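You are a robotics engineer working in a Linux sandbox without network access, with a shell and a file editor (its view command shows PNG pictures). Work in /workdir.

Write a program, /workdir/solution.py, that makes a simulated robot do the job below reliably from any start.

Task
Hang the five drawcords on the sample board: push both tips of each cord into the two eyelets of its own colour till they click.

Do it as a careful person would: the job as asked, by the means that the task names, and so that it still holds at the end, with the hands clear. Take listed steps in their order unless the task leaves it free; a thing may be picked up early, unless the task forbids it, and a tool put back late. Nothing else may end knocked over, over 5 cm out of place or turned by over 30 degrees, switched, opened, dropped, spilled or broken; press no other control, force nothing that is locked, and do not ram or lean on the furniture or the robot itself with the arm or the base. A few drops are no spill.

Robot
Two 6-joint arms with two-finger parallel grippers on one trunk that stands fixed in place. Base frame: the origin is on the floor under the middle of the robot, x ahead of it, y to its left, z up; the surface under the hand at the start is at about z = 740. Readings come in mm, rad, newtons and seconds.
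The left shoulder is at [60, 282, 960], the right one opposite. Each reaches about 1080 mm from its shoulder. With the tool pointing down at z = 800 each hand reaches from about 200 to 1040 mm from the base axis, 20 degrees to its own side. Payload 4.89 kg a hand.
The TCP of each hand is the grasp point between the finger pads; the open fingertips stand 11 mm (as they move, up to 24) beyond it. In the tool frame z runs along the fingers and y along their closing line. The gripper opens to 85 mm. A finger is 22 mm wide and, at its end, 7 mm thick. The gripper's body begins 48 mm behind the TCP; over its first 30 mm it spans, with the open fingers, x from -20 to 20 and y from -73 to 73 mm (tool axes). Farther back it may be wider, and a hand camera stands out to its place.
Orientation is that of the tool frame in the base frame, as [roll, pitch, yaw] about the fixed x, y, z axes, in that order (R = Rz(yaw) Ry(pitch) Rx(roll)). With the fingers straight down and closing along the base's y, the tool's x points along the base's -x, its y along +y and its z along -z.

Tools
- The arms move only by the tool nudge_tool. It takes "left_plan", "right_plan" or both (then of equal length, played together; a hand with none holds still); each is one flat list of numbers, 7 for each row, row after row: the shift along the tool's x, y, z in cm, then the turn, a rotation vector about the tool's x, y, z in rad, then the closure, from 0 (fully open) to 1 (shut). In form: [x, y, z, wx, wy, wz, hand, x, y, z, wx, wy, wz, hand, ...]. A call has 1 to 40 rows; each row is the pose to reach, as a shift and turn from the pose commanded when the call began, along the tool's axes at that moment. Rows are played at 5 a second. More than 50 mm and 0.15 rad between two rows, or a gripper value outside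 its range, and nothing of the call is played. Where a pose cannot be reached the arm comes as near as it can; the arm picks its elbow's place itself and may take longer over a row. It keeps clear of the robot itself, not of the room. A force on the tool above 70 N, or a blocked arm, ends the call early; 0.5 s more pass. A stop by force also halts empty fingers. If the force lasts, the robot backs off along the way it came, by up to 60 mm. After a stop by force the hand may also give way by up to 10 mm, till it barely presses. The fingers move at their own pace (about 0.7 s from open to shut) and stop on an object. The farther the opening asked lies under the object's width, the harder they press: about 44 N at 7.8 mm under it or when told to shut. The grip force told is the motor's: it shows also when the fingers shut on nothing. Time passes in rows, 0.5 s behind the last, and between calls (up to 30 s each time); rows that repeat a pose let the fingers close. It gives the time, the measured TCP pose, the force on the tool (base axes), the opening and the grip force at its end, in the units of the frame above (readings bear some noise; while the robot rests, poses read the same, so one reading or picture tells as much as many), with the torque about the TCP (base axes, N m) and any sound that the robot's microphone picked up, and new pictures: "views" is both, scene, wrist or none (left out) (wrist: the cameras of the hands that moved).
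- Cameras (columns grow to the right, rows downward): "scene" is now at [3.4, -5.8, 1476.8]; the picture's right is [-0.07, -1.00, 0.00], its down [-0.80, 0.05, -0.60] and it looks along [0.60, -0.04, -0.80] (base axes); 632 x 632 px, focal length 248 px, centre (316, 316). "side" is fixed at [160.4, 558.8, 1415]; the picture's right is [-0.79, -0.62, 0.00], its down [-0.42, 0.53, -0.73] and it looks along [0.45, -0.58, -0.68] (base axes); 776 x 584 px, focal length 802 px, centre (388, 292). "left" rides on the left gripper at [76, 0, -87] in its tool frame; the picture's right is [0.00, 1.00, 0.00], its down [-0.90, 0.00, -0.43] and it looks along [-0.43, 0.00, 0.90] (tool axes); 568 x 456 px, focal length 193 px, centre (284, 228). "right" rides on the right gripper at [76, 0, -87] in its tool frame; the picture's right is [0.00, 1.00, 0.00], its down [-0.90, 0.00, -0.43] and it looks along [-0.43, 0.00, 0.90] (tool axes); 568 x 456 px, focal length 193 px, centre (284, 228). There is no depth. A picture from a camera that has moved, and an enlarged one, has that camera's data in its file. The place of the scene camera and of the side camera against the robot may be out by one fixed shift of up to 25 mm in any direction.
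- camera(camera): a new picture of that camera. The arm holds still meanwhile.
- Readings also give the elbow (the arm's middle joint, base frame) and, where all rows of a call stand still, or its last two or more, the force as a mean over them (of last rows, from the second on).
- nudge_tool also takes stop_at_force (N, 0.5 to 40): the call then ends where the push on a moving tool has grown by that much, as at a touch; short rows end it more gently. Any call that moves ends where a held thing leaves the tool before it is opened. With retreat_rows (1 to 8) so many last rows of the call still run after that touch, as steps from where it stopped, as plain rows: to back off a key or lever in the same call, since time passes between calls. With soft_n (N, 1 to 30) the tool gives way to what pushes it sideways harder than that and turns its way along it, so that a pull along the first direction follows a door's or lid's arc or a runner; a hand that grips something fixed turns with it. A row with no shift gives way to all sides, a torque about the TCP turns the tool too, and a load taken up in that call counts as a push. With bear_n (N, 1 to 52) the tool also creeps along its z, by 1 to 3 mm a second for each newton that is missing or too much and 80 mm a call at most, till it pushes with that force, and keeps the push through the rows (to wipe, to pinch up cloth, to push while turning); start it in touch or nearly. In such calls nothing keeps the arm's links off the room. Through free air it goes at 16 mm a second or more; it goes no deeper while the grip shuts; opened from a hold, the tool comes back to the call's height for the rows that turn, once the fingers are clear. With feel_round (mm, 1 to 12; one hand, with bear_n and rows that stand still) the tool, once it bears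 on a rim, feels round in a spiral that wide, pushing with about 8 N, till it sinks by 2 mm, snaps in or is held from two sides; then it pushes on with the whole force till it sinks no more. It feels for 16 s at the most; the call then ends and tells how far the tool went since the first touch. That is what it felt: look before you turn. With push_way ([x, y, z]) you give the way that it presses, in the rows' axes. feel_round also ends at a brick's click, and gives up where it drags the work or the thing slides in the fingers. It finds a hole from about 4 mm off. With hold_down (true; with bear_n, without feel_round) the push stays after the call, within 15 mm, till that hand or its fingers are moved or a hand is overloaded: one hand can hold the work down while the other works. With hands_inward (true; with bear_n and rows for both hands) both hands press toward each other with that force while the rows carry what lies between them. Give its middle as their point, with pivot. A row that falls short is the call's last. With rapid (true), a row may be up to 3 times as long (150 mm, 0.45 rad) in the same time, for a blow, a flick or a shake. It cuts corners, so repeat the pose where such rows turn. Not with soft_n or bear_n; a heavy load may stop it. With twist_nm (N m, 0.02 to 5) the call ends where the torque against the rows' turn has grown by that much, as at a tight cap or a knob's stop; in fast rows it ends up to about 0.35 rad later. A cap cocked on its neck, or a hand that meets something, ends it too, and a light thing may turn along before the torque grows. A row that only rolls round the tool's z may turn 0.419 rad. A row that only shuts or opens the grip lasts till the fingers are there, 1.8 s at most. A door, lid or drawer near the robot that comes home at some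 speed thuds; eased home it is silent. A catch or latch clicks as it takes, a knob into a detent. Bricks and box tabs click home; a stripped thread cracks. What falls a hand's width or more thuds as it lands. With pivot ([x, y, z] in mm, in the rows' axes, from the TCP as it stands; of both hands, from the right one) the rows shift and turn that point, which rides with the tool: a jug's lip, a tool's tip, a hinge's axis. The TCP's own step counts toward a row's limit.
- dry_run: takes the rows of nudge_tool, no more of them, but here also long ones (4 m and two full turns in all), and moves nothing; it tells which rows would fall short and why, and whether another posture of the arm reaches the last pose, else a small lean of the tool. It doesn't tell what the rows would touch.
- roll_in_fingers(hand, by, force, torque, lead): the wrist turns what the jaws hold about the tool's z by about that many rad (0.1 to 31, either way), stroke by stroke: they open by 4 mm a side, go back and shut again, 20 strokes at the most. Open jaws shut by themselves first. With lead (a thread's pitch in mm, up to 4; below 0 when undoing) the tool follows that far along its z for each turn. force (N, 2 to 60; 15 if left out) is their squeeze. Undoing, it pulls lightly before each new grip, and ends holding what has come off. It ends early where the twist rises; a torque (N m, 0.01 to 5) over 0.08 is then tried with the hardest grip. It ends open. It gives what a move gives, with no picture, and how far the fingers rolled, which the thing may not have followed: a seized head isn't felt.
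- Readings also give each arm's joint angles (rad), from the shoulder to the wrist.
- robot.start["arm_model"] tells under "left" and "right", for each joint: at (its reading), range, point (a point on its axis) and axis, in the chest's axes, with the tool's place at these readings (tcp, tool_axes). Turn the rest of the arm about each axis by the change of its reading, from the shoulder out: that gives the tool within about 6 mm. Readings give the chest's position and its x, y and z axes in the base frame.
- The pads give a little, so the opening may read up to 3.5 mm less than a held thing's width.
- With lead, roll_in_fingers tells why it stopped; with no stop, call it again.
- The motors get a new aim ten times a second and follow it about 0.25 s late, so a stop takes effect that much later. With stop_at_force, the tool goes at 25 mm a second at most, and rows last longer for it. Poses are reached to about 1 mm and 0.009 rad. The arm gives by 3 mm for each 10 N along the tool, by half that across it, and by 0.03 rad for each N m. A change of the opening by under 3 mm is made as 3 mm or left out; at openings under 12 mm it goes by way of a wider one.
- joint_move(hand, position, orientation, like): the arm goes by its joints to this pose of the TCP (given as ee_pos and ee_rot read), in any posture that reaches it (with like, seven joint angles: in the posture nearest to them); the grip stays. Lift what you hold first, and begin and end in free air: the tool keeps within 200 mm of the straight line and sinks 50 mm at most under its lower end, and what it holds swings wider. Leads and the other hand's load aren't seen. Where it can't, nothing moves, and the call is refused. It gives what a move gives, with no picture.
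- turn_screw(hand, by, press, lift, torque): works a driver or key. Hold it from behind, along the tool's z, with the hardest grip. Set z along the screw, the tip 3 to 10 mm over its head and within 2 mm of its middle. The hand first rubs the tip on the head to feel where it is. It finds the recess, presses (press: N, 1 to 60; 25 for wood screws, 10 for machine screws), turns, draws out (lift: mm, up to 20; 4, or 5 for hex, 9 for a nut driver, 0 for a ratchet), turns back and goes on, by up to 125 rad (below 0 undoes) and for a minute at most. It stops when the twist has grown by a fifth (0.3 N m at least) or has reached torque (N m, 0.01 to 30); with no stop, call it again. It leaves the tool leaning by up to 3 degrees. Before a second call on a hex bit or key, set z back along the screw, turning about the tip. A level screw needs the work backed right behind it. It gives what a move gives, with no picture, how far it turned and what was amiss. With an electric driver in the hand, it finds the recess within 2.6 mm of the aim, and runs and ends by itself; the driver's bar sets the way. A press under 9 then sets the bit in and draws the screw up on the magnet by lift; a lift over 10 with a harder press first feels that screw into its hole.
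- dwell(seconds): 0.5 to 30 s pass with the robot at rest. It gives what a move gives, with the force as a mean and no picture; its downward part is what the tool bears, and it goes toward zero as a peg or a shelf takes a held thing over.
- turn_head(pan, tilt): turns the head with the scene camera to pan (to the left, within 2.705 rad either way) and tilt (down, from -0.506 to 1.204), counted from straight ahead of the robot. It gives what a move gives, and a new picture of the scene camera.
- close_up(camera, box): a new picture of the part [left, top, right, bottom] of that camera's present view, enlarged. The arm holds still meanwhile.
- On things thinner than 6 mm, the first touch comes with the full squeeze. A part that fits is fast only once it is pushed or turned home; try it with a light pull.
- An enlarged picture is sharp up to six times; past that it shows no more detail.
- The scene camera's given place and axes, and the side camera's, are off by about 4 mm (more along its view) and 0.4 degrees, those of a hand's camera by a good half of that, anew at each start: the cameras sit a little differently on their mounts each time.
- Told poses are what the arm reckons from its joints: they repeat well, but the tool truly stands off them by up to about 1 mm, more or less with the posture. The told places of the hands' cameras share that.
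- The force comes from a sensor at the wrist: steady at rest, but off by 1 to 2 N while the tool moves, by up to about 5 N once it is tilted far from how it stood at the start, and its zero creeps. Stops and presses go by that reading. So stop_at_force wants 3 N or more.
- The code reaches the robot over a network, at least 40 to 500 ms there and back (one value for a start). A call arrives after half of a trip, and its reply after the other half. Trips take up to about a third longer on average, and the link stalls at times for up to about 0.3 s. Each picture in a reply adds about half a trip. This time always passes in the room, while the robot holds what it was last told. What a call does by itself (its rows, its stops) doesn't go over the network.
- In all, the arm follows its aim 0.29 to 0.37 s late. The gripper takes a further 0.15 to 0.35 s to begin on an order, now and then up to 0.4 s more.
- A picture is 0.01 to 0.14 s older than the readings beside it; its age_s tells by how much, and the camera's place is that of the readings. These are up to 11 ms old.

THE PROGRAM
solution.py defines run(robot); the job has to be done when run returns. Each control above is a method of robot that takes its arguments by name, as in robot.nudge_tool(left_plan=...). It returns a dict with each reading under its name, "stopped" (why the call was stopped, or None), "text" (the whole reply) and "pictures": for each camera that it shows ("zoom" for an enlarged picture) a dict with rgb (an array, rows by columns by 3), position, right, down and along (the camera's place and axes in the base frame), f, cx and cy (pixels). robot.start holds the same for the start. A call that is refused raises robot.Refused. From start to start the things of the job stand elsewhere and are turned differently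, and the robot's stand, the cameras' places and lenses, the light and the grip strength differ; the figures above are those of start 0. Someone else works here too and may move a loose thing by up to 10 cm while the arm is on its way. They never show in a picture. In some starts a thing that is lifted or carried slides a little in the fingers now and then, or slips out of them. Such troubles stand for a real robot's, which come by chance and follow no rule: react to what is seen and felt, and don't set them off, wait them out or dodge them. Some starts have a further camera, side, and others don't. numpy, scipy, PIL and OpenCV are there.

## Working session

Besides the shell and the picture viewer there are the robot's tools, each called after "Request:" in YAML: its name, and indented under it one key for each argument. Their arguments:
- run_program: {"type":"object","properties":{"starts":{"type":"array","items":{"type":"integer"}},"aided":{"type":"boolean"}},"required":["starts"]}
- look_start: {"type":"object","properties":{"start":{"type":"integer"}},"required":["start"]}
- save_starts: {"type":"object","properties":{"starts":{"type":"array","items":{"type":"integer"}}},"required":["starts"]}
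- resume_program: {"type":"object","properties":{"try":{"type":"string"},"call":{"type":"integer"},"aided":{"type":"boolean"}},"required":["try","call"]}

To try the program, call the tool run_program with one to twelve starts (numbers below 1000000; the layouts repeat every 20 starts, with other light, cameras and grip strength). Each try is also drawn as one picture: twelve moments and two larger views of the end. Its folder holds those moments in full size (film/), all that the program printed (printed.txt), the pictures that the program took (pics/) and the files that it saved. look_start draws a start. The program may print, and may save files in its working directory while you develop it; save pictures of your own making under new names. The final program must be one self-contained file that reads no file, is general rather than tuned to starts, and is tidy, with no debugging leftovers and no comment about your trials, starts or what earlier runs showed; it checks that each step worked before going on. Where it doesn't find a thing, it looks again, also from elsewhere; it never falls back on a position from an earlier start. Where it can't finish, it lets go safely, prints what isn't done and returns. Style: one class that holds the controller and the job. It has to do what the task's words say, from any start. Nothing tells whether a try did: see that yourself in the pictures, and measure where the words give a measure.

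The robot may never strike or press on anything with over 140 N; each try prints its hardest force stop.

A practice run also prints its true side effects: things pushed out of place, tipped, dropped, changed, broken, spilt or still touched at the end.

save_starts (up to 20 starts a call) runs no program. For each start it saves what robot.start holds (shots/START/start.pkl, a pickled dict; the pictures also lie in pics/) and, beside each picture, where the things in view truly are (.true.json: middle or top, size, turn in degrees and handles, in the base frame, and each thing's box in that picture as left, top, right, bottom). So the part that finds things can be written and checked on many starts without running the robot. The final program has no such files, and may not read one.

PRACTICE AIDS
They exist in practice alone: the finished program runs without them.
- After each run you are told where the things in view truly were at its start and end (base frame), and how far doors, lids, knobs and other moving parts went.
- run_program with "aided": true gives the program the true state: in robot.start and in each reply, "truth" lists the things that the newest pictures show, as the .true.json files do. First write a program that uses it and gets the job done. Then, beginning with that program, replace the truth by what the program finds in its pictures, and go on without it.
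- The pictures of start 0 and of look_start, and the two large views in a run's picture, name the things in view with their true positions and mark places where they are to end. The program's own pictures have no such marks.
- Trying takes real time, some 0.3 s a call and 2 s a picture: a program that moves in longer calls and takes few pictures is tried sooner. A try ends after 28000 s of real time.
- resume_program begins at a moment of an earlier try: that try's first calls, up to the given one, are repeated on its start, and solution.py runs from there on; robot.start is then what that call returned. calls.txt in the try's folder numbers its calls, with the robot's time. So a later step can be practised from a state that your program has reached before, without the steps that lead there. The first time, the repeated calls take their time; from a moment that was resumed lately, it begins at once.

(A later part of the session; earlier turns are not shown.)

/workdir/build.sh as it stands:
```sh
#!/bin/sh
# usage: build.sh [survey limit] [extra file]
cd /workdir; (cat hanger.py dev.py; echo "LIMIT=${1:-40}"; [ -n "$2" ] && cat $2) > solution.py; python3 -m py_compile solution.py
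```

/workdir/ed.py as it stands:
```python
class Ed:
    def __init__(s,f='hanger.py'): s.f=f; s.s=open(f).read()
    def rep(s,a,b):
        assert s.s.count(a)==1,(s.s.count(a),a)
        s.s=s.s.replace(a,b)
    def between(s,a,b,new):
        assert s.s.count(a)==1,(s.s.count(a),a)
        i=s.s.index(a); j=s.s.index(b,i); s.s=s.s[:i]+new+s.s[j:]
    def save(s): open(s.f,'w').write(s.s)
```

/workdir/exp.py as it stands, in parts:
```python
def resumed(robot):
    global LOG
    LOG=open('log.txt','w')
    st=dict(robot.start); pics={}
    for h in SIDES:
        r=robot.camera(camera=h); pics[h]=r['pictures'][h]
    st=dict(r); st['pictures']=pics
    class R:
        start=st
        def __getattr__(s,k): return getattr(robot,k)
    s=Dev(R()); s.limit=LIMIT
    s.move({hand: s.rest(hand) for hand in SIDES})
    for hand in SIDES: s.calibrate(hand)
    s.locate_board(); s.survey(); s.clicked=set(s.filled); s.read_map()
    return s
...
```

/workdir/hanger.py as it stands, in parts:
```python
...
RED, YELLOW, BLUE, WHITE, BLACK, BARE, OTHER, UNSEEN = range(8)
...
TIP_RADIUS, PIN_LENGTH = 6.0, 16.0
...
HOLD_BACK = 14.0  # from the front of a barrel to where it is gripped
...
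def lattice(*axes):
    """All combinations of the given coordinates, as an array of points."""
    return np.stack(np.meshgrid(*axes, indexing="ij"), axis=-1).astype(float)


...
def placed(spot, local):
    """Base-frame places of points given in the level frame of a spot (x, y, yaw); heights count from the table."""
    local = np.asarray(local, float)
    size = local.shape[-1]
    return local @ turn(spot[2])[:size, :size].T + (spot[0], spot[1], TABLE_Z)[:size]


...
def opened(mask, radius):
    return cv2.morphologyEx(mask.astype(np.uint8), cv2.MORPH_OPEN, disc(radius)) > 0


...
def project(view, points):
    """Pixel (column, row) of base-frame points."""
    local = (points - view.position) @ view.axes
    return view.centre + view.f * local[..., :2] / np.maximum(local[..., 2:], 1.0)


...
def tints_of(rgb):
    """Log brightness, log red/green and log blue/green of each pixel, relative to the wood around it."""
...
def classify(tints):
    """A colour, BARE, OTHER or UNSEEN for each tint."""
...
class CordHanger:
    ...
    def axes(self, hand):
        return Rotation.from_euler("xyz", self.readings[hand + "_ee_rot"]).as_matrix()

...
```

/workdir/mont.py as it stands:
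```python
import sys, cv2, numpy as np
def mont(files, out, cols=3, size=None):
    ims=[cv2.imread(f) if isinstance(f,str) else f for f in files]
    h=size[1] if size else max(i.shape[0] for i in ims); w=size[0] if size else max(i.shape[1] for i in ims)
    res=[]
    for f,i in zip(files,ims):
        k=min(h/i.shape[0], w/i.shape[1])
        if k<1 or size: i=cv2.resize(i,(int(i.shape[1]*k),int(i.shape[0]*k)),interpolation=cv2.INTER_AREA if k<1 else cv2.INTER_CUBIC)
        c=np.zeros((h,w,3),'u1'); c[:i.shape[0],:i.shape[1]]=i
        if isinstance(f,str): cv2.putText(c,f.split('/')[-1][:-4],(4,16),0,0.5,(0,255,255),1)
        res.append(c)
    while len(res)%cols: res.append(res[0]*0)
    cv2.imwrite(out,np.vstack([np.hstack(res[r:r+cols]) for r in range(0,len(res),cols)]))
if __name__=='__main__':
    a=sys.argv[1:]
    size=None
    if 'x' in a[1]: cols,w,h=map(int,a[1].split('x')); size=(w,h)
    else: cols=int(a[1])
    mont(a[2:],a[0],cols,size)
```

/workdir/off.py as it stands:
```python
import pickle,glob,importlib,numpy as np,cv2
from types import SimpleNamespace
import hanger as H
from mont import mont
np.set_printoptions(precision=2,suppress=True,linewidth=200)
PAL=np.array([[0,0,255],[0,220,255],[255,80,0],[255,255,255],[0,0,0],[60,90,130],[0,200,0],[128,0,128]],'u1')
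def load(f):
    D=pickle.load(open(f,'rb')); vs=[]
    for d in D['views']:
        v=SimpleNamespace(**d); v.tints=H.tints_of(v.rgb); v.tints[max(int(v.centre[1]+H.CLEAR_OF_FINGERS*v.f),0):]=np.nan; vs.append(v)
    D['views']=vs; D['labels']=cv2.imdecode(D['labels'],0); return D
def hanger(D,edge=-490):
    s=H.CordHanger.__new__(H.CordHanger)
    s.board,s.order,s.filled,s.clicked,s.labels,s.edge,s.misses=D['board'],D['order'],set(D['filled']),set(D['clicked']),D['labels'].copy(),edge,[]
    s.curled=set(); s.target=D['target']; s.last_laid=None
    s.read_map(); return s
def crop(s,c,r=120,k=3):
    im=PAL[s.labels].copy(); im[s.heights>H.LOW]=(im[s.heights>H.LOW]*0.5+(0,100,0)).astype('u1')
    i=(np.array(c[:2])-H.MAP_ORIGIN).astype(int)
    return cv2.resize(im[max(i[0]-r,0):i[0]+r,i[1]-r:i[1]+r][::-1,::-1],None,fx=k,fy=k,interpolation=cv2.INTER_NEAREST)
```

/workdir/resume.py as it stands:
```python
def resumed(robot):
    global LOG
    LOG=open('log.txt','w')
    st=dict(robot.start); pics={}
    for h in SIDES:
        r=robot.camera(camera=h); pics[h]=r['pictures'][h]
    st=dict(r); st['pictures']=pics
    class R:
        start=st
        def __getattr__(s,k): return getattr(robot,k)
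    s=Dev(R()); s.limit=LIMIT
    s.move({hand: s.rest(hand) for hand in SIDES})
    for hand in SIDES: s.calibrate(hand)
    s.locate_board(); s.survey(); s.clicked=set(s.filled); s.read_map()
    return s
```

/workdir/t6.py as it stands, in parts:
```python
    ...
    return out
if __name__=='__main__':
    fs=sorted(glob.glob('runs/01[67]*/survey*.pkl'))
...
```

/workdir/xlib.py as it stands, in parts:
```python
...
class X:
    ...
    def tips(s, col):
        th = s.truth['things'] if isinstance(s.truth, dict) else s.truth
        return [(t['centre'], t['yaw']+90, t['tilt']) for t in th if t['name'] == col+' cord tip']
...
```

View /workdir/view/b.png

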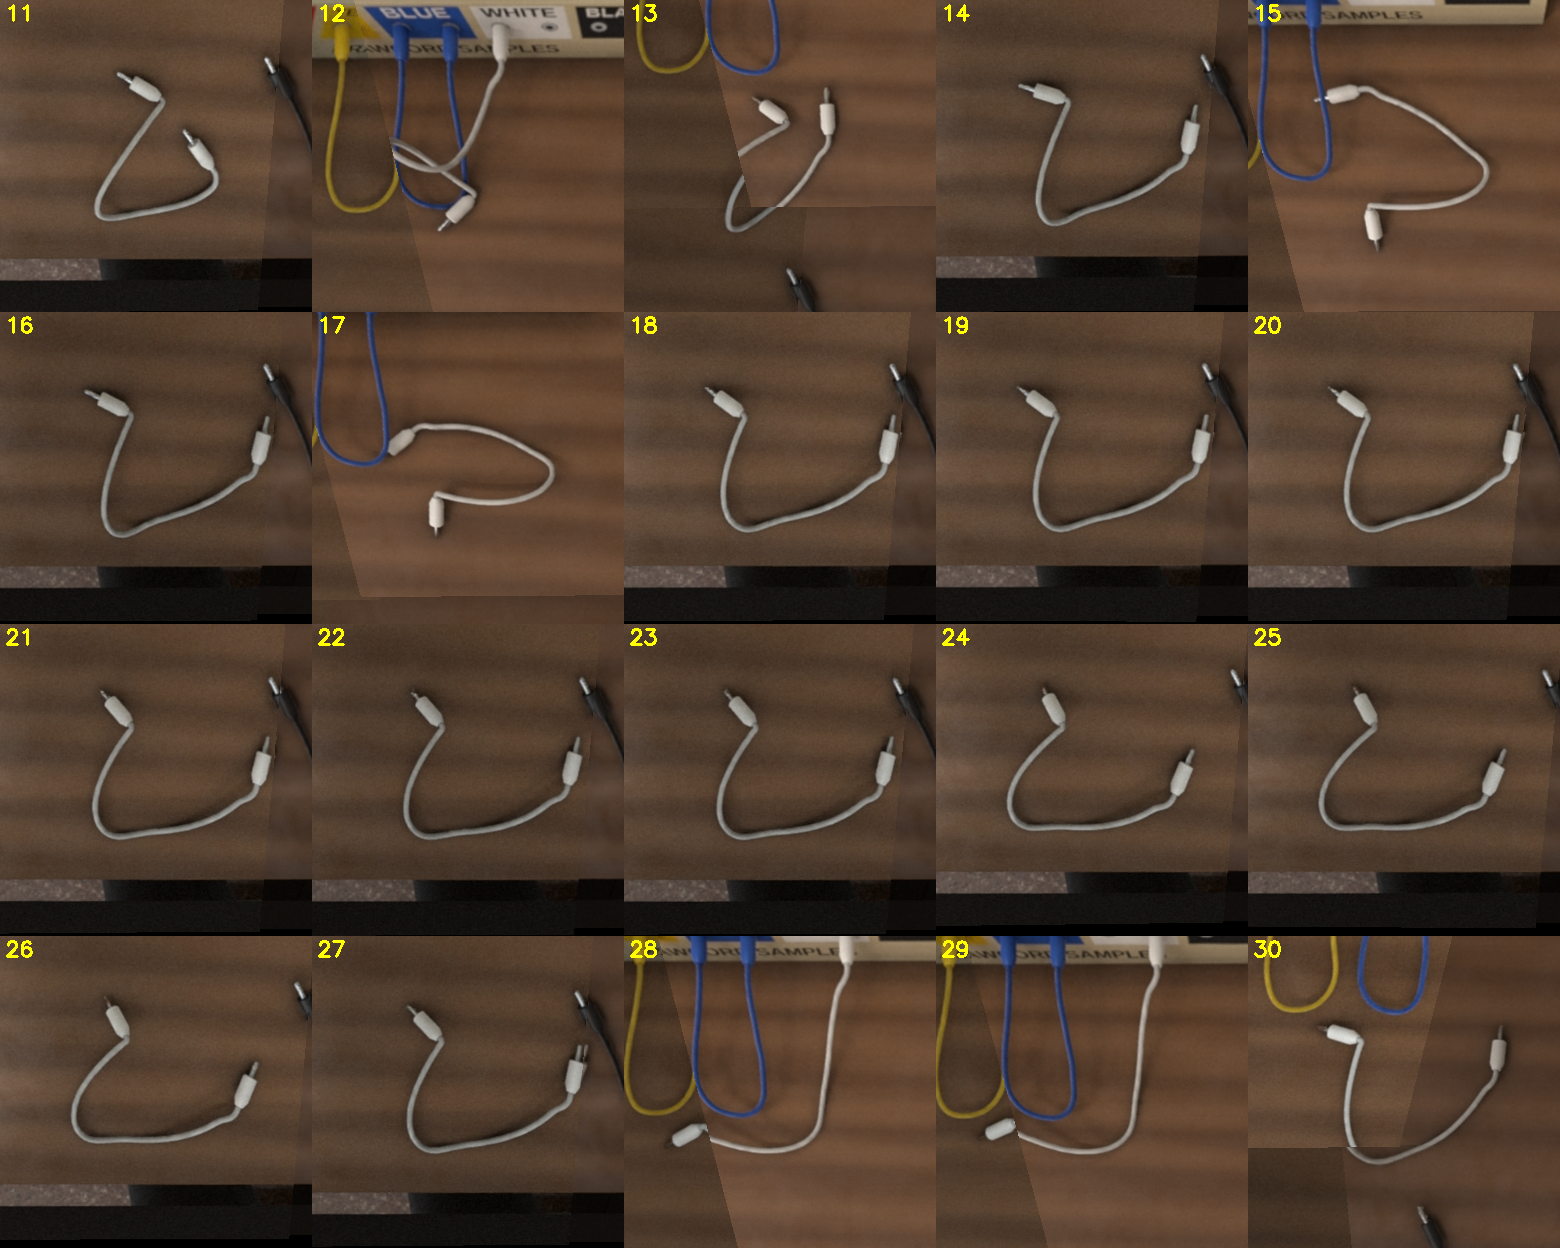

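Request:
resume_program:
  try: "runs/018_start11"
  call: 337
  aided: true

```text
start 11: the program crashed; ended at 636 s after 2 calls; force stops 0; side effects: none; picture: runs/019_start11/film.png
truly, at the start (base frame, mm): red drawcord middle [622.0, 106.0, 743.0]; red cord tip middle [712.0, 94.0, 746.0], turned -121.0 degrees; red cord tip middle [691.0, 58.0, 746.0], turned -121.0 degrees; yellow drawcord middle [563.0, 161.0, 743.0]; yellow cord tip middle [650.0, 180.0, 746.0], turned -91.0 degrees; yellow cord tip middle [649.0, 138.0, 746.0], turned -91.0 degrees; blue drawcord middle [884.0, -64.0, 755.0]; blue cord tip middle [854.0, -70.0, 752.0], turned -69.0 degrees; white drawcord middle [630.0, -37.0, 743.0]; white cord tip middle [713.0, -69.0, 746.0], turned -125.0 degrees; white cord tip middle [689.0, -104.0, 746.0], turned -125.0 degrees; black drawcord middle [510.0, -155.0, 743.0]; black cord tip middle [599.0, -148.0, 746.0], turned -98.0 degrees; black cord tip middle [593.0, -189.0, 746.0], turned -98.0 degrees; large lock spring middle [550.0, 290.0, 763.0], turned -90.0 degrees; spring rack middle [550.0, 347.0, 750.0], turned -90.0 degrees
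truly, at the end (base frame, mm): red drawcord middle [651.0, 139.0, 780.0]; red cord tip middle [734.0, 172.0, 792.0], turned -90.0 degrees; red cord tip middle [734.0, 132.0, 792.0], turned -90.0 degrees; yellow drawcord middle [648.0, 74.0, 778.0]; yellow cord tip middle [733.0, 92.0, 792.0], turned -90.0 degrees; yellow cord tip middle [733.0, 53.0, 792.0], turned -91.0 degrees; blue drawcord middle [483.0, -134.0, 747.0]; blue cord tip middle [469.0, -250.0, 751.0], turned 100.0 degrees; blue cord tip middle [539.0, -103.0, 760.0], turned 106.0 degrees; white drawcord middle [330.0, 169.0, 743.0]; white cord tip middle [408.0, 239.0, 746.0], turned -67.0 degrees; white cord tip middle [417.0, 110.0, 746.0], turned -104.0 degrees; black drawcord middle [327.0, -160.0, 743.0]; black cord tip middle [403.0, -90.0, 746.0], turned -67.0 degrees; black cord tip middle [415.0, -215.0, 746.0], turned -102.0 degrees; large lock spring middle [550.0, 290.0, 763.0], turned -90.0 degrees
Traceback (most recent call last):
  File "solution.py", line 989, in run
    s=resumed(robot); out=[]
  File "solution.py", line 983, in resumed
    s=Dev(R()); s.limit=LIMIT
  File "solution.py", line 354, in __init__
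    self.lens = {hand: self.lens_of(hand, robot.start["pictures"][hand]) for hand in SIDES}
                       ~~~~~~~~~~~~^^^^^^^^^^^^^^^^^^^^^^^^^^^^^^^^^^^^^
  File "solution.py", line 449, in lens_of
    axes = self.axes(hand)
  File "solution.py", line 380, in axes
    return Rotation.from_euler("xyz", self.readings[hand + "_ee_rot"]).as_matrix()
                                      ~~~~~~~~~~~~~^^^^^^^^^^^^^^^^^^
KeyError: 'left_ee_rot'
```

Request:
resume_program:
  try: "runs/018_start35"
  call: 270
  aided: true

```text
start 35: the program crashed; ended at 433 s after 2 calls; force stops 0; side effects: none; picture: runs/020_start35/film.png
truly, at the start (base frame, mm): red drawcord middle [489.0, 52.0, 743.0]; red cord tip middle [571.0, 86.0, 746.0], turned -81.0 degrees; red cord tip middle [577.0, 45.0, 746.0], turned -81.0 degrees; yellow drawcord middle [497.0, 161.0, 743.0]; yellow cord tip middle [568.0, 214.0, 746.0], turned -67.0 degrees; yellow cord tip middle [585.0, 175.0, 746.0], turned -67.0 degrees; blue drawcord middle [501.0, -95.0, 743.0]; blue cord tip middle [588.0, -73.0, 746.0], turned -90.0 degrees; blue cord tip middle [588.0, -115.0, 746.0], turned -90.0 degrees; white drawcord middle [929.0, -96.0, 761.0]; white cord tip middle [962.0, -68.0, 746.0], turned 34.0 degrees; white cord tip middle [969.0, -43.0, 747.0], turned 33.0 degrees; black drawcord middle [540.0, -207.0, 743.0]; black cord tip middle [628.0, -218.0, 746.0], turned -111.0 degrees; black cord tip middle [613.0, -258.0, 746.0], turned -111.0 degrees; large lock spring middle [500.0, 290.0, 763.0], turned -90.0 degrees
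truly, at the end (base frame, mm): red drawcord middle [599.0, 152.0, 779.0]; red cord tip middle [684.0, 172.0, 792.0], turned -90.0 degrees; red cord tip middle [684.0, 132.0, 792.0], turned -89.0 degrees; yellow drawcord middle [599.0, 72.0, 778.0]; yellow cord tip middle [684.0, 92.0, 792.0], turned -90.0 degrees; yellow cord tip middle [683.0, 52.0, 792.0], turned -89.0 degrees; blue drawcord middle [599.0, -6.0, 778.0]; blue cord tip middle [684.0, 12.0, 792.0], turned -90.0 degrees; blue cord tip middle [683.0, -27.0, 792.0], turned -90.0 degrees; white drawcord middle [263.0, 66.0, 755.0]; white cord tip middle [305.0, -28.0, 747.0], turned -57.0 degrees; white cord tip middle [338.0, 108.0, 747.0], turned 19.0 degrees; black drawcord middle [279.0, -123.0, 743.0]; black cord tip middle [353.0, -46.0, 746.0], turned -63.0 degrees; black cord tip middle [366.0, -185.0, 746.0], turned -106.0 degrees; large lock spring middle [500.0, 290.0, 763.0], turned -90.0 degrees
Traceback (most recent call last):
  File "solution.py", line 989, in run
    s=resumed(robot); out=[]
  File "solution.py", line 983, in resumed
    s=Dev(R()); s.limit=LIMIT
  File "solution.py", line 354, in __init__
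    self.lens = {hand: self.lens_of(hand, robot.start["pictures"][hand]) for hand in SIDES}
                       ~~~~~~~~~~~~^^^^^^^^^^^^^^^^^^^^^^^^^^^^^^^^^^^^^
  File "solution.py", line 449, in lens_of
    axes = self.axes(hand)
  File "solution.py", line 380, in axes
    return Rotation.from_euler("xyz", self.readings[hand + "_ee_rot"]).as_matrix()
                                      ~~~~~~~~~~~~~^^^^^^^^^^^^^^^^^^
KeyError: 'left_ee_rot'
```

```bash
cd /workdir && sed -i "s/st=dict(r); st/st=dict(robot.dwell(seconds=0.5)); st/" resume.py exp.py && ./build.sh 40 exp.py
```

```text
(no output)
```

Request:
resume_program:
  try: "runs/018_start11"
  call: 337

```text
start 11: the program ran to its end; ended at 852 s after 139 calls; force stops 0; side effects: none; picture: runs/021_start11/film.png
truly, at the start (base frame, mm): red drawcord middle [622.0, 106.0, 743.0]; red cord tip middle [712.0, 94.0, 746.0], turned -121.0 degrees; red cord tip middle [691.0, 58.0, 746.0], turned -121.0 degrees; yellow drawcord middle [563.0, 161.0, 743.0]; yellow cord tip middle [650.0, 180.0, 746.0], turned -91.0 degrees; yellow cord tip middle [649.0, 138.0, 746.0], turned -91.0 degrees; blue drawcord middle [884.0, -64.0, 755.0]; blue cord tip middle [854.0, -70.0, 752.0], turned -69.0 degrees; white drawcord middle [630.0, -37.0, 743.0]; white cord tip middle [713.0, -69.0, 746.0], turned -125.0 degrees; white cord tip middle [689.0, -104.0, 746.0], turned -125.0 degrees; black drawcord middle [510.0, -155.0, 743.0]; black cord tip middle [599.0, -148.0, 746.0], turned -98.0 degrees; black cord tip middle [593.0, -189.0, 746.0], turned -98.0 degrees; large lock spring middle [550.0, 290.0, 763.0], turned -90.0 degrees; spring rack middle [550.0, 347.0, 750.0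], turned -90.0 degrees
truly, at the end (base frame, mm): red drawcord middle [651.0, 139.0, 780.0]; red cord tip middle [734.0, 172.0, 792.0], turned -90.0 degrees; red cord tip middle [734.0, 132.0, 792.0], turned -90.0 degrees; yellow drawcord middle [648.0, 74.0, 778.0]; yellow cord tip middle [733.0, 92.0, 792.0], turned -90.0 degrees; yellow cord tip middle [733.0, 53.0, 792.0], turned -91.0 degrees; blue drawcord middle [467.0, -140.0, 746.0]; blue cord tip middle [442.0, -252.0, 751.0], turned 95.0 degrees; blue cord tip middle [524.0, -118.0, 760.0], turned 95.0 degrees; white drawcord middle [330.0, 169.0, 743.0]; white cord tip middle [408.0, 239.0, 746.0], turned -67.0 degrees; white cord tip middle [417.0, 110.0, 746.0], turned -104.0 degrees; black drawcord middle [327.0, -160.0, 743.0]; black cord tip middle [403.0, -90.0, 746.0], turned -67.0 degrees; black cord tip middle [415.0, -215.0, 746.0], turned -102.0 degrees; large lock spring middle [550.0, 290.0, 763.0], turned -90.0 degrees
```

Request:
resume_program:
  try: "runs/018_start35"
  call: 270

```text
start 35: the program ran to its end; ended at 637 s after 131 calls; force stops 0; side effects: none; picture: runs/022_start35/film.png
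truly, at the start (base frame, mm): red drawcord middle [489.0, 52.0, 743.0]; red cord tip middle [571.0, 86.0, 746.0], turned -81.0 degrees; red cord tip middle [577.0, 45.0, 746.0], turned -81.0 degrees; yellow drawcord middle [497.0, 161.0, 743.0]; yellow cord tip middle [568.0, 214.0, 746.0], turned -67.0 degrees; yellow cord tip middle [585.0, 175.0, 746.0], turned -67.0 degrees; blue drawcord middle [501.0, -95.0, 743.0]; blue cord tip middle [588.0, -73.0, 746.0], turned -90.0 degrees; blue cord tip middle [588.0, -115.0, 746.0], turned -90.0 degrees; white drawcord middle [929.0, -96.0, 761.0]; white cord tip middle [962.0, -68.0, 746.0], turned 34.0 degrees; white cord tip middle [969.0, -43.0, 747.0], turned 33.0 degrees; black drawcord middle [540.0, -207.0, 743.0]; black cord tip middle [628.0, -218.0, 746.0], turned -111.0 degrees; black cord tip middle [613.0, -258.0, 746.0], turned -111.0 degrees; large lock spring middle [500.0, 290.0, 763.0], turned -90.0 degrees
truly, at the end (base frame, mm): red drawcord middle [599.0, 152.0, 779.0]; red cord tip middle [684.0, 172.0, 792.0], turned -90.0 degrees; red cord tip middle [684.0, 132.0, 792.0], turned -89.0 degrees; yellow drawcord middle [599.0, 72.0, 778.0]; yellow cord tip middle [684.0, 92.0, 792.0], turned -90.0 degrees; yellow cord tip middle [683.0, 52.0, 792.0], turned -89.0 degrees; blue drawcord middle [599.0, -6.0, 778.0]; blue cord tip middle [684.0, 12.0, 792.0], turned -90.0 degrees; blue cord tip middle [683.0, -27.0, 792.0], turned -90.0 degrees; white drawcord middle [263.0, 43.0, 754.0]; white cord tip middle [317.0, -47.0, 747.0], turned -13.0 degrees; white cord tip middle [331.0, 103.0, 747.0], turned 33.0 degrees; black drawcord middle [281.0, -126.0, 743.0]; black cord tip middle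 [363.0, -67.0, 746.0], turned -74.0 degrees; black cord tip middle [366.0, -185.0, 746.0], turned -106.0 degrees; large lock spring middle [500.0, 290.0, 763.0], turned -90.0 degrees
```

```bash
cd /workdir && cat >> off.py <<'P'
def tipdata(fs):
    out=[]
    for f in fs:
        for T in pickle.load(open(f,'rb')):
            vs=[]
            for d in T['views']:
                v=SimpleNamespace(**d); v.tints=H.tints_of(v.rgb); v.tints[max(int(v.centre[1]+H.CLEAR_OF_FINGERS*v.f),0):]=np.nan; vs.append(v)
            T['views']=vs; out.append(T)
    return out
def around(v,p,r=42,n=220,img=None):
    c=H.project(v,p); k=v.f*r/((p-v.position)@v.axes[:,2])
    g=H.lattice(np.linspace(-k,k,n),np.linspace(-k,k,n))[...,::-1]+c
    return cv2.remap(v.rgb[:,:,::-1] if img is None else img,g[...,0].astype('f4'),g[...,1].astype('f4'),cv2.INTER_LINEAR), (lambda q:(H.project(v,q)-c+k)/(2*k)*(n-1))
P
python3 - <<'P'
from off import *
T=tipdata(['runs/021_start11/tips.pkl','runs/022_start35/tips.pkl'])
print([(t['colour'],len(t['views']),t['known']) for t in T])
ims=[]
for t in [T[i] for i in (0,1,2,4,6,7,12,13,14,16)]:
    p=np.append(t['spot'][:2],750)
    row=[around(v,p)[0] for v in t['views']]
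    row+= [np.zeros_like(row[0])]*(3-len(row)); ims+=row
mont(ims,'view/b.png',6)
P
```

```text
[(2, 3, True), (2, 3, True), (3, 2, True), (3, 3, True), (4, 3, True), (4, 3, True), (2, 3, True), (2, 2, True), (2, 3, True), (2, 3, True), (2, 3, True), (2, 3, True), (3, 3, True), (3, 3, True), (4, 3, True), (4, 3, True), (3, 3, True), (3, 3, True), (3, 3, True), (3, 3, True), (3, 3, True), (3, 3, True)]
```

View /workdir/view/b.png

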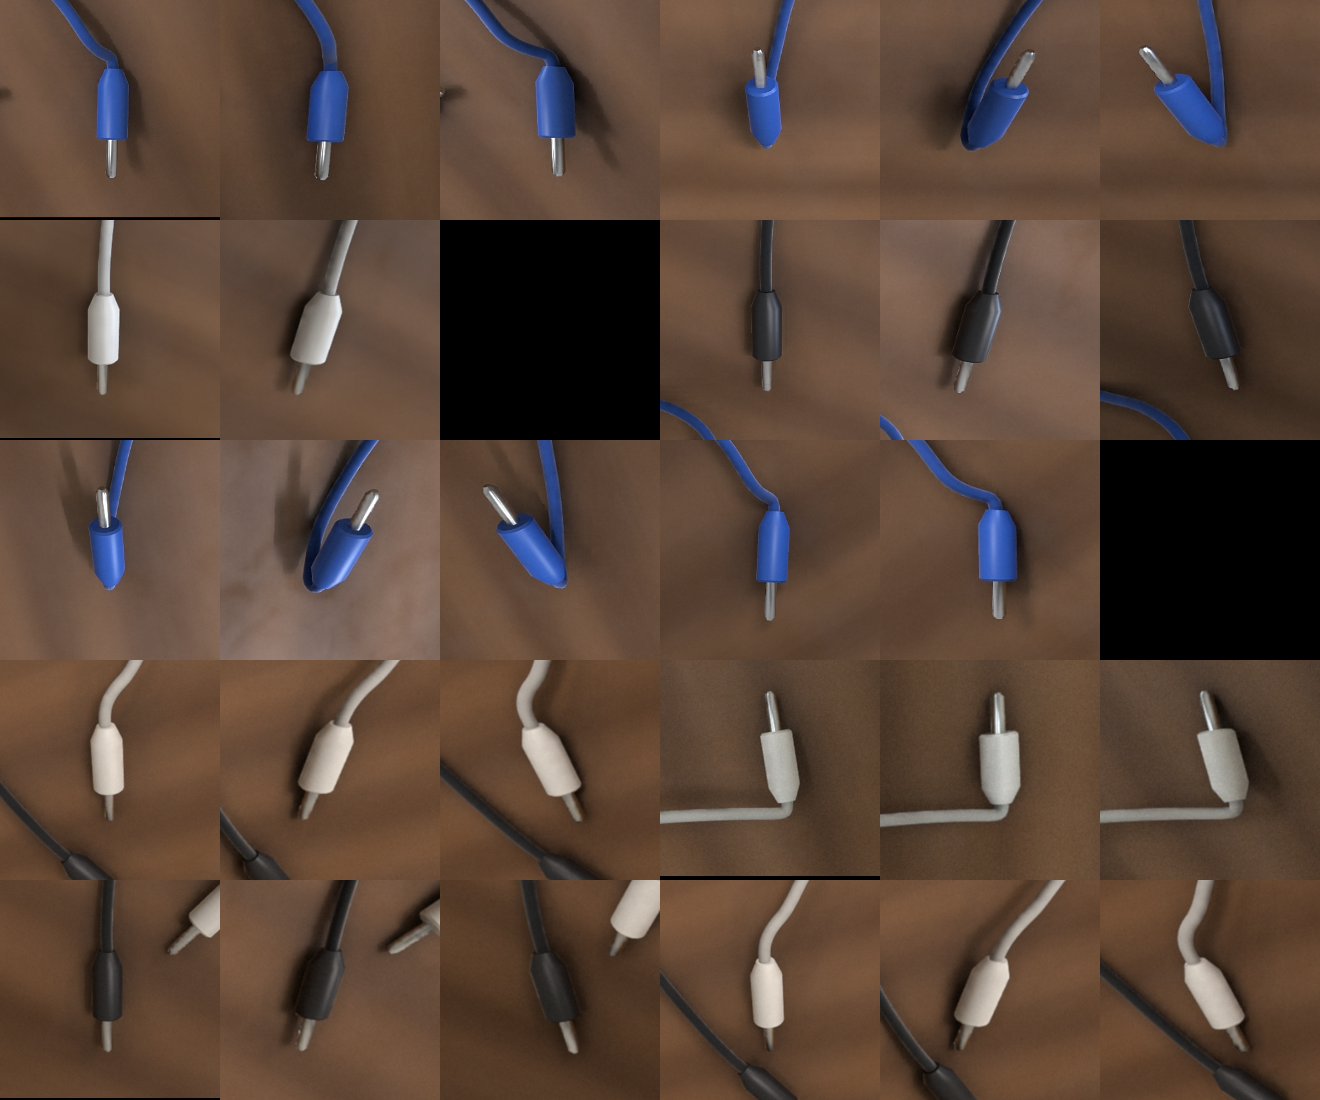

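```bash
cd /workdir && cat > t7.py <<'P'
from off import *
from hanger import *
from scipy.optimize import minimize
import time
def direction(yaw, tilt):
    return np.stack([np.cos(tilt) * np.cos(yaw), np.cos(tilt) * np.sin(yaw), np.sin(tilt)], axis=-1)

def depth_gauge(view, mask, place):
    """A function that tells how far inside the mask's outline points near this place are seen, in mm."""
    depths = ndimage.distance_transform_edt(mask) - ndimage.distance_transform_edt(~mask)
    depths = ndimage.gaussian_filter(depths, 1.5) * ((place - view.position) @ view.axes[:, 2]) / view.f
    return lambda points: ndimage.map_coordinates(depths, np.moveaxis(project(view, points)[..., ::-1], -1, 0), order=1, cval=-9.0)

def fit_tip(views, colour, spot):
    place = placed(spot, (0.0, 0.0, TIP_RADIUS))
    labels = [classify(view.tints) for view in views]
    barrels = [depth_gauge(view, opened(seen == colour,1), place) for view, seen in zip(views, labels)]
    things = [depth_gauge(view, opened((seen == colour) | (view.tints[..., 2] - view.tints[..., 1] > 0.15),1), place) for view, seen in zip(views, labels)]
    along = np.array([-26, -23, -20, -17, -14, -11, -8, -5, -2.0]); radii = np.array([3, 4.7, 6, 6.5, 6.5, 6.5, 6.5, 6, 4])
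    def score(tips):
        axis = direction(tips[..., 3], tips[..., 4])[..., None, :]
        def at(s): return tips[..., None, :3] + (np.array(s)[:, None] + HOLD_BACK) * axis
        total = 0.0
        for barrel, thing in zip(barrels, things):
            total = total + np.minimum(barrel(at(along)), radii).mean(axis=-1) + 0.35 * (-abs(thing(at([6., 9., 12.,14.])).clip(-2,None)-2.5)).mean(axis=-1) - 0.2 * thing(at([21., 24., 27.])).clip(-2, 2).mean(axis=-1)
        return total / len(views)
    middles = placed(spot, lattice(np.arange(-24, 25, 2.0), np.arange(-24, 25, 2.0), np.arange(6, 40, 2.0)).reshape(-1, 3))
    depth=np.min([barrel(middles) for barrel in barrels], axis=0)
    middles = middles[np.argsort(-depth)[:80]]
    angles = np.radians(lattice(np.arange(0, 360, 12), np.arange(-72, 73, 12)).reshape(-1, 2))
    tips = np.hstack([np.repeat(middles, len(angles), axis=0), np.tile(angles, (len(middles), 1))])
    sc=score(tips); res=[]
    first=tips[sc.argmax()]
    for sign in (1,-1):
        ok=direction(tips[:,3],tips[:,4])@direction(*first[3:])*sign>0
        t0=tips[ok][sc[ok].argmax()]
        fit = minimize(lambda tip: -score(tip), t0, method="Nelder-Mead", options=dict(initial_simplex=t0 + np.vstack([np.zeros(5), np.diag([1.5, 1.5, 1.5, 0.12, 0.12])]),xatol=0.02,fatol=1e-3))
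        res.append((-fit.fun,fit.x))
    return res
if __name__=='__main__':
    T=tipdata(sys.argv[1:] if False else ['runs/021_start11/tips.pkl','runs/022_start35/tips.pkl']); ims=[]
    for i,t in enumerate(T):
        t0=time.time(); r=fit_tip(t['views'],t['colour'],t['spot']); sc,x=max(r,key=lambda a:a[0])
        print(i,t['colour'],len(t['views']),x[:3].round(1),np.degrees(x[3:]).round(),'%.2f %.2f'%(r[0][0],r[1][0]),'end z %.1f'%(x[2]+30*np.sin(x[4])-740),'%.1fs'%(time.time()-t0))
        if i in (0,1,2,4,6,7,12,13,14,16):
            row=[]
            for v in t['views']:
                im,pr=around(v,np.append(t['spot'][:2],750)); im=im.copy()
                for s in (-28,0,16): cv2.circle(im,tuple(pr(x[:3]+(s+14)*direction(*x[3:])).round().astype(int).tolist()),2,(0,255,0),-1)
                row.append(im)
            ims+=row+[np.zeros_like(row[0])]*(3-len(row))
    mont(ims,'view/b.png',6)
P
python3 t7.py
```

```text
0 2 3 [ 473.2 -241.8  746.3] [240.  21.] 5.31 4.41 end z 17.2 0.3s
1 2 3 [ 547.8 -103.   753.7] [184.  25.] 5.39 4.71 end z 26.2 0.3s
2 3 2 [408.3 239.1 750. ] [ 66. -65.] 3.34 3.02 end z -17.2 0.2s
3 3 3 [408.3 111.8 746.8] [345.  -2.] 5.59 5.03 end z 5.6 0.3s
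4 4 3 [396.2 -94.9 748.2] [26. -6.] 3.45 2.71 end z 5.0 0.3s
5 4 3 [ 405.8 -213.6  745.5] [348.   1.] 4.05 3.56 end z 6.1 0.3s
6 2 3 [ 550.  -187.   754.4] [261.  24.] 4.91 4.05 end z 26.5 0.3s
7 2 2 [ 673.2 -276.3  747. ] [323.  19.] 5.32 4.56 end z 17.0 0.2s
8 2 3 [ 478.3 -212.8  747. ] [242.  21.] 5.36 4.54 end z 17.6 0.3s
9 2 3 [549.6 -72.3 754.9] [182.  23.] 5.34 4.64 end z 26.7 0.3s
10 2 3 [ 446.9 -244.4  746.8] [236.  20.] 5.36 4.38 end z 17.3 0.3s
11 2 3 [ 533.3 -120.   754.5] [170.  23.] 5.45 4.73 end z 26.3 0.3s
12 3 3 [299.4 -26.3 747.6] [162.   9.] 5.55 5.42 end z 12.2 0.3s
13 3 3 [339.2  99.4 748.5] [ 77. -13.] 5.38 4.51 end z 1.6 0.3s
14 4 3 [346.1 -51.8 749.5] [29. -7.] 3.29 2.46 end z 5.6 0.3s
15 4 3 [ 357.8 -183.1  747.8] [344.  -5.] 4.07 3.47 end z 5.0 0.3s
16 3 3 [306.2 -36.4 747.9] [163.  11.] 5.52 5.19 end z 13.6 0.3s
17 3 3 [338.5 103.3 749.2] [ 84. -15.] 5.32 4.47 end z 1.4 0.3s
18 3 3 [304.1 -38.5 748.7] [162.  14.] 5.48 5.26 end z 15.7 0.3s
19 3 3 [336.5 111.2 749.1] [ 86. -15.] 5.36 4.51 end z 1.6 0.3s
20 3 3 [311.8 -46.4 748.5] [173.  15.] 5.47 5.22 end z 16.0 0.3s
21 3 3 [333.4  95.3 749.1] [ 86. -15.] 5.43 4.46 end z 1.4 0.3s
```

View /workdir/view/b.png

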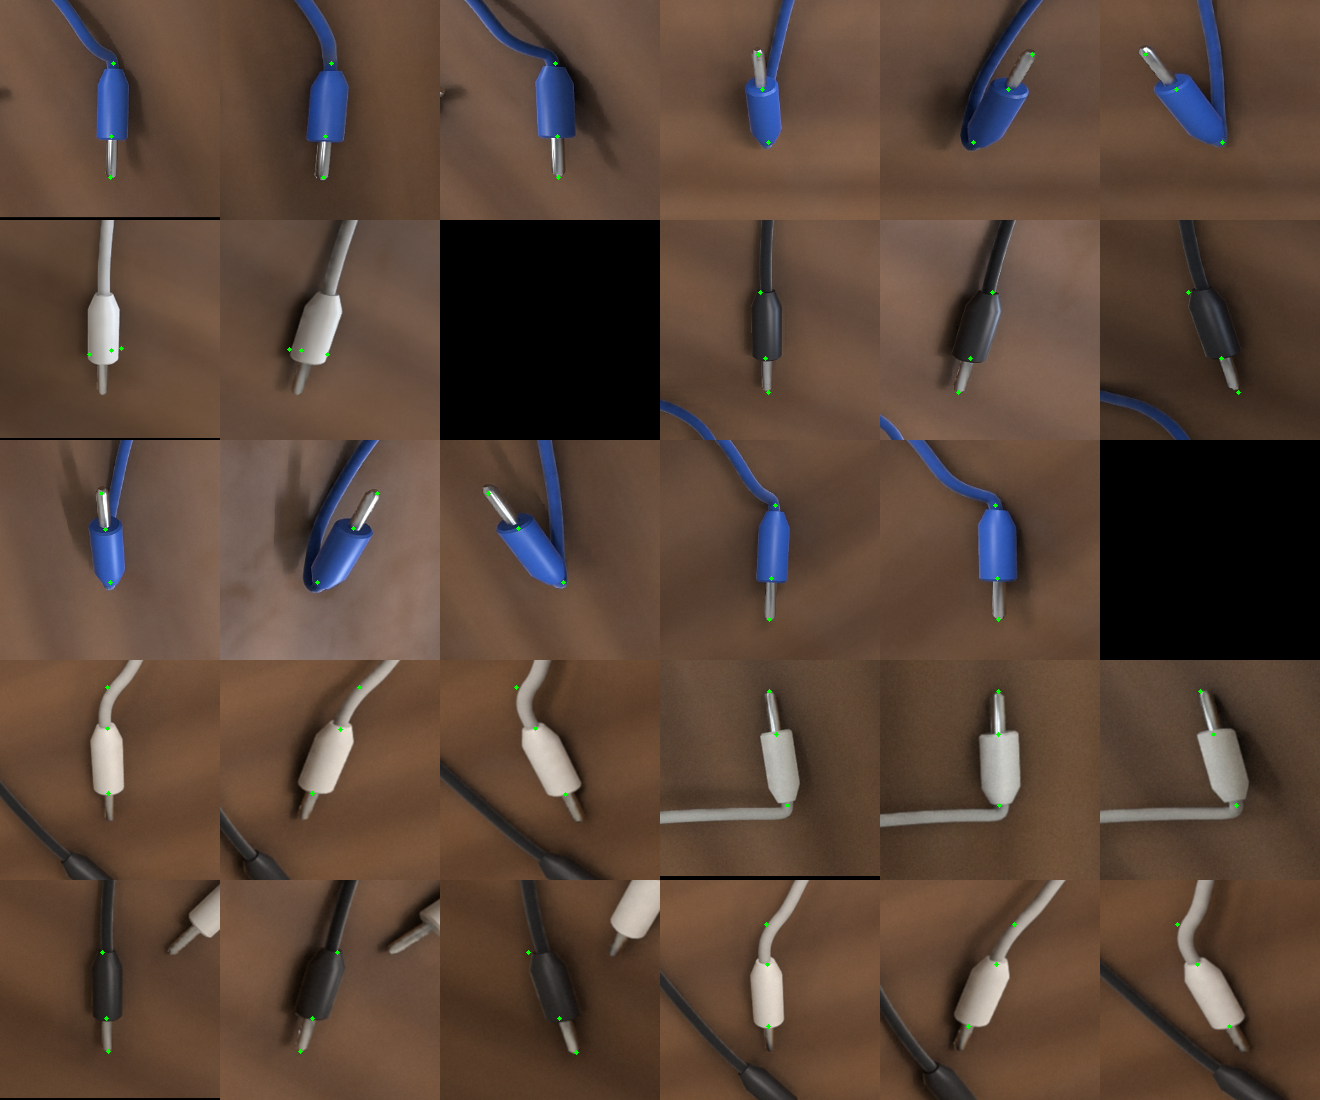

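```bash
cd /workdir && python3 - <<'P'
from off import *
T=tipdata(['runs/021_start11/tips.pkl','runs/022_start35/tips.pkl'])
ims=[]
for i,j in ((2,0),(2,1),(4,0),(14,2),(12,0),(16,0),(16,2)):
    t=T[i]; v=t['views'][j]; p=np.append(t['spot'][:2],750)
    cool=np.nan_to_num(v.tints[...,2]-v.tints[...,1])
    ims.append([around(v,p,n=200)[0],around(v,p,n=200,img=PAL[H.classify(v.tints)])[0],cv2.applyColorMap(around(v,p,n=200,img=(cool*400+60).clip(0,255).astype('u1'))[0],cv2.COLORMAP_JET)])
mont([r[k] for k in range(3) for r in ims],'view/b.png',7)
P
```

```text
(no output)
```

View /workdir/view/b.png

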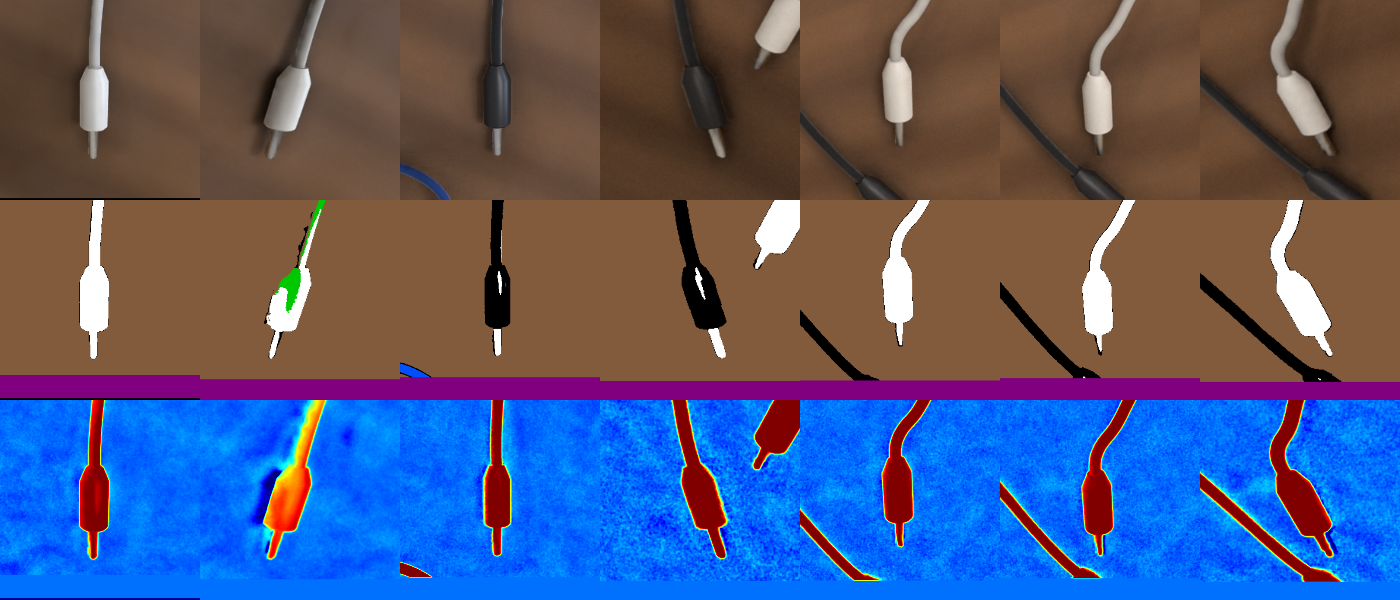

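```bash
cd /workdir && python3 - <<'P'
from ed import Ed
e=Ed('t7.py')
e.between('def fit_tip','if __name__','''def fit_tip(views, colour, spot):
    """The tip near a spot whose outline best fits all the views: (x, y, z) of its grip point, its yaw and its tilt."""
    place = placed(spot, (0.0, 0.0, TIP_RADIUS))
    gauges = [depth_gauge(view, np.isin(classify(view.tints), (colour, WHITE, BLACK, OTHER)), place) for view in views]
    # Points on a tip (ahead of the barrel's front, aside, above), the depths they should reach, and their weights.
    marks = np.array([(s, 0, 0, -9, min(6.5, 0.5 * s + 16.5, 3 - 0.6 * s), 0.11) for s in range(-26, 0, 3)]
                     + [(-1.5, 5 * np.cos(a), 5 * np.sin(a), -3, 0.7, 0.1) for a in np.arange(8) * np.pi / 4]
                     + [(s, 0, 0, -2, 2, 0.09) for s in (5, 8, 11, 14)]
                     + [(s, 0, 0, 15 - s, 2, -0.07) for s in (20, 23, 26)])

    def misfit(tips):
        axes = Rotation.from_euler("ZY", tips[..., 3:] * (1, -1)).as_matrix()
        points = tips[..., None, :3] + (marks[:, :3] + (HOLD_BACK, 0, 0)) @ np.swapaxes(axes, -1, -2)
        return -np.mean([gauge(points).clip(marks[:, 3], marks[:, 4]) @ marks[:, 5] for gauge in gauges], axis=0)

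    middles = placed(spot, lattice(*[np.arange(-24, 25, 2)] * 2, np.arange(6, 40, 2)).reshape(-1, 3))
    middles = middles[np.argsort(-np.min([gauge(middles) for gauge in gauges], axis=0))[:80]]
    angles = np.radians(lattice(np.arange(0, 360, 12), np.arange(-72, 73, 12)).reshape(-1, 2))
    tips = np.hstack([np.repeat(middles, len(angles), axis=0), np.tile(angles, (len(middles), 1))])
    tips = tips[np.argsort(misfit(tips))]
    steps = np.vstack([np.zeros(5), np.diag([1.5, 1.5, 1.5, 0.12, 0.12])])
    fits = [minimize(misfit, tip, method="Nelder-Mead", options=dict(initial_simplex=tip + steps, xatol=0.02))
            for tip in (tips[0], tips[np.cos(tips[:, 3] - tips[0, 3]) < 0][0])]
    return [(-f.fun,f.x) for f in fits]
''')
e.save()
P
python3 t7.py
```

```text
0 2 3 [ 472.7 -242.9  746.9] [240.  22.] 8.19 7.22 end z 18.1 0.3s
1 2 3 [ 546.2 -103.2  754.9] [184.  24.] 8.22 7.78 end z 26.9 0.2s
2 3 2 [399.6 236.5 747.5] [22. -0.] 7.53 6.61 end z 7.3 0.2s
3 3 3 [409.2 111.5 746.1] [345.   1.] 8.07 6.40 end z 6.5 0.2s
4 4 3 [395.3 -93.6 746.3] [22. -1.] 7.06 5.36 end z 6.0 0.2s
5 4 3 [ 406.4 -213.6  746.1] [347.   0.] 7.40 5.55 end z 6.3 0.2s
6 2 3 [ 549.5 -188.1  756. ] [262.  23.] 7.85 7.66 end z 27.7 0.2s
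7 2 2 [ 674.3 -277.1  746.6] [323.  23.] 8.22 7.33 end z 18.2 0.2s
8 2 3 [ 477.8 -213.7  747.3] [242.  22.] 8.22 7.28 end z 18.3 0.2s
9 2 3 [548.  -72.5 755.1] [183.  24.] 8.16 7.78 end z 27.1 0.2s
10 2 3 [ 446.2 -245.5  747. ] [236.  22.] 8.20 7.27 end z 18.1 0.3s
11 2 3 [ 531.8 -119.7  755.4] [171.  22.] 8.23 7.77 end z 26.8 0.2s
12 3 3 [297.5 -25.9 748. ] [344.  -8.] 7.57 7.90 end z 3.8 0.2s
13 3 3 [339.3  99.9 748.1] [ 77. -13.] 8.10 7.15 end z 1.5 0.2s
14 4 3 [345.5 -50.5 747.3] [26. -1.] 6.79 4.99 end z 6.9 0.2s
15 4 3 [ 357.8 -182.9  746.7] [343.  -0.] 7.15 5.33 end z 6.6 0.2s
16 3 3 [306.1 -36.3 747.7] [164.  10.] 7.49 7.00 end z 13.0 0.2s
17 3 3 [338.4 103.7 748.7] [ 83. -13.] 8.14 7.16 end z 1.8 0.2s
18 3 3 [302.4 -37.9 749.2] [343. -14.] 7.44 7.78 end z 2.1 0.2s
19 3 3 [336.4 111.9 748.2] [ 86. -13.] 8.16 7.19 end z 1.4 0.2s
20 3 3 [309.7 -46.2 749.5] [353. -14.] 7.65 7.39 end z 2.0 0.2s
21 3 3 [333.4  95.5 748.5] [ 86. -13.] 8.15 7.17 end z 1.6 0.2s
```

```bash
cd /workdir && python3 - <<'P'
from ed import Ed
e=Ed('t7.py')
e.between('    marks = np.array','    def misfit','''    ring = [(5 * np.cos(angle), 5 * np.sin(angle)) for angle in np.arange(8) * np.pi / 4]
    marks = np.array([(s, 0, 0, -9, min(6.5, 0.5 * s + 16.5, 3 - 0.6 * s), 0.11) for s in range(-26, 0, 3)]
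                     + [(-1.5, *side, -3, 0.7, 0.15) for side in ring]
                     + [(s, 0, 0, -2, 1.3, 0.12) for s in (5, 8, 11, 14)]
                     + [(23, *side, -5, 2, -0.04) for side in ring])

''')
e.between('    tips = tips[np.argsort(misfit','if __name__','''    steps = np.vstack([np.zeros(5), np.diag([1.5, 1.5, 1.5, 0.12, 0.12])])
    best = tips[misfit(tips).argmin()]
    fits = [minimize(misfit, tip, method="Nelder-Mead", options=dict(initial_simplex=tip + steps, xatol=0.02))
            for tip in (best, best * (1, 1, 1, 1, -1) + (0, 0, 0, np.pi, 0))]
    return [(-f.fun,f.x) for f in fits]
''')
e.save()
P
python3 t7.py
```

```text
0 2 3 [ 473.  -242.2  746.9] [241.  22.] 8.51 7.36 end z 17.9 0.3s
1 2 3 [ 546.5 -103.2  754.8] [185.  24.] 8.45 8.02 end z 27.2 0.3s
2 3 2 [399.4 236.3 747.9] [23. -3.] 8.07 6.73 end z 6.2 0.2s
3 3 3 [408.5 111.6 746.7] [345.  -2.] 8.54 7.06 end z 5.7 0.2s
4 4 3 [395.  -93.7 746.3] [22. -2.] 7.52 5.91 end z 5.1 0.2s
5 4 3 [ 406.  -213.5  746.2] [348.  -1.] 7.92 6.25 end z 5.6 0.2s
6 2 3 [ 549.6 -187.7  755.8] [262.  23.] 8.13 7.90 end z 27.7 0.3s
7 2 2 [ 673.5 -276.5  747. ] [324.  20.] 8.50 7.19 end z 17.3 0.2s
8 2 3 [ 478.  -213.3  747.1] [242.  21.] 8.52 7.41 end z 17.6 0.2s
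9 2 3 [548.2 -72.5 755.3] [183.  24.] 8.41 8.01 end z 27.3 0.3s
10 2 3 [ 446.8 -244.9  747. ] [237.  21.] 8.51 7.39 end z 17.7 0.2s
11 2 3 [ 531.8 -119.7  755.4] [172.  23.] 8.45 8.03 end z 27.1 0.2s
12 3 3 [297.  -25.8 748.6] [344. -10.] 8.46 7.73 end z 3.4 0.3s
13 3 3 [339.2  99.6 748.1] [ 78. -13.] 8.41 7.24 end z 1.2 0.2s
14 4 3 [344.8 -50.8 747.5] [26. -2.] 7.25 5.60 end z 6.6 0.2s
15 4 3 [ 357.3 -182.8  746.9] [344.  -1.] 7.61 6.09 end z 6.6 0.2s
16 3 3 [306.6 -36.4 747.6] [165.  14.] 7.66 7.66 end z 14.9 0.3s
17 3 3 [338.4 103.6 748.8] [ 83. -14.] 8.42 7.24 end z 1.5 0.3s
18 3 3 [301.5 -37.8 749.9] [343. -16.] 8.31 7.66 end z 1.8 0.3s
19 3 3 [336.4 111.6 748.3] [ 87. -14.] 8.43 7.28 end z 1.1 0.3s
20 3 3 [309.  -46.3 750. ] [353. -16.] 8.21 7.61 end z 1.9 0.3s
21 3 3 [333.4  95.4 748.6] [ 86. -14.] 8.42 7.25 end z 1.4 0.3s
```

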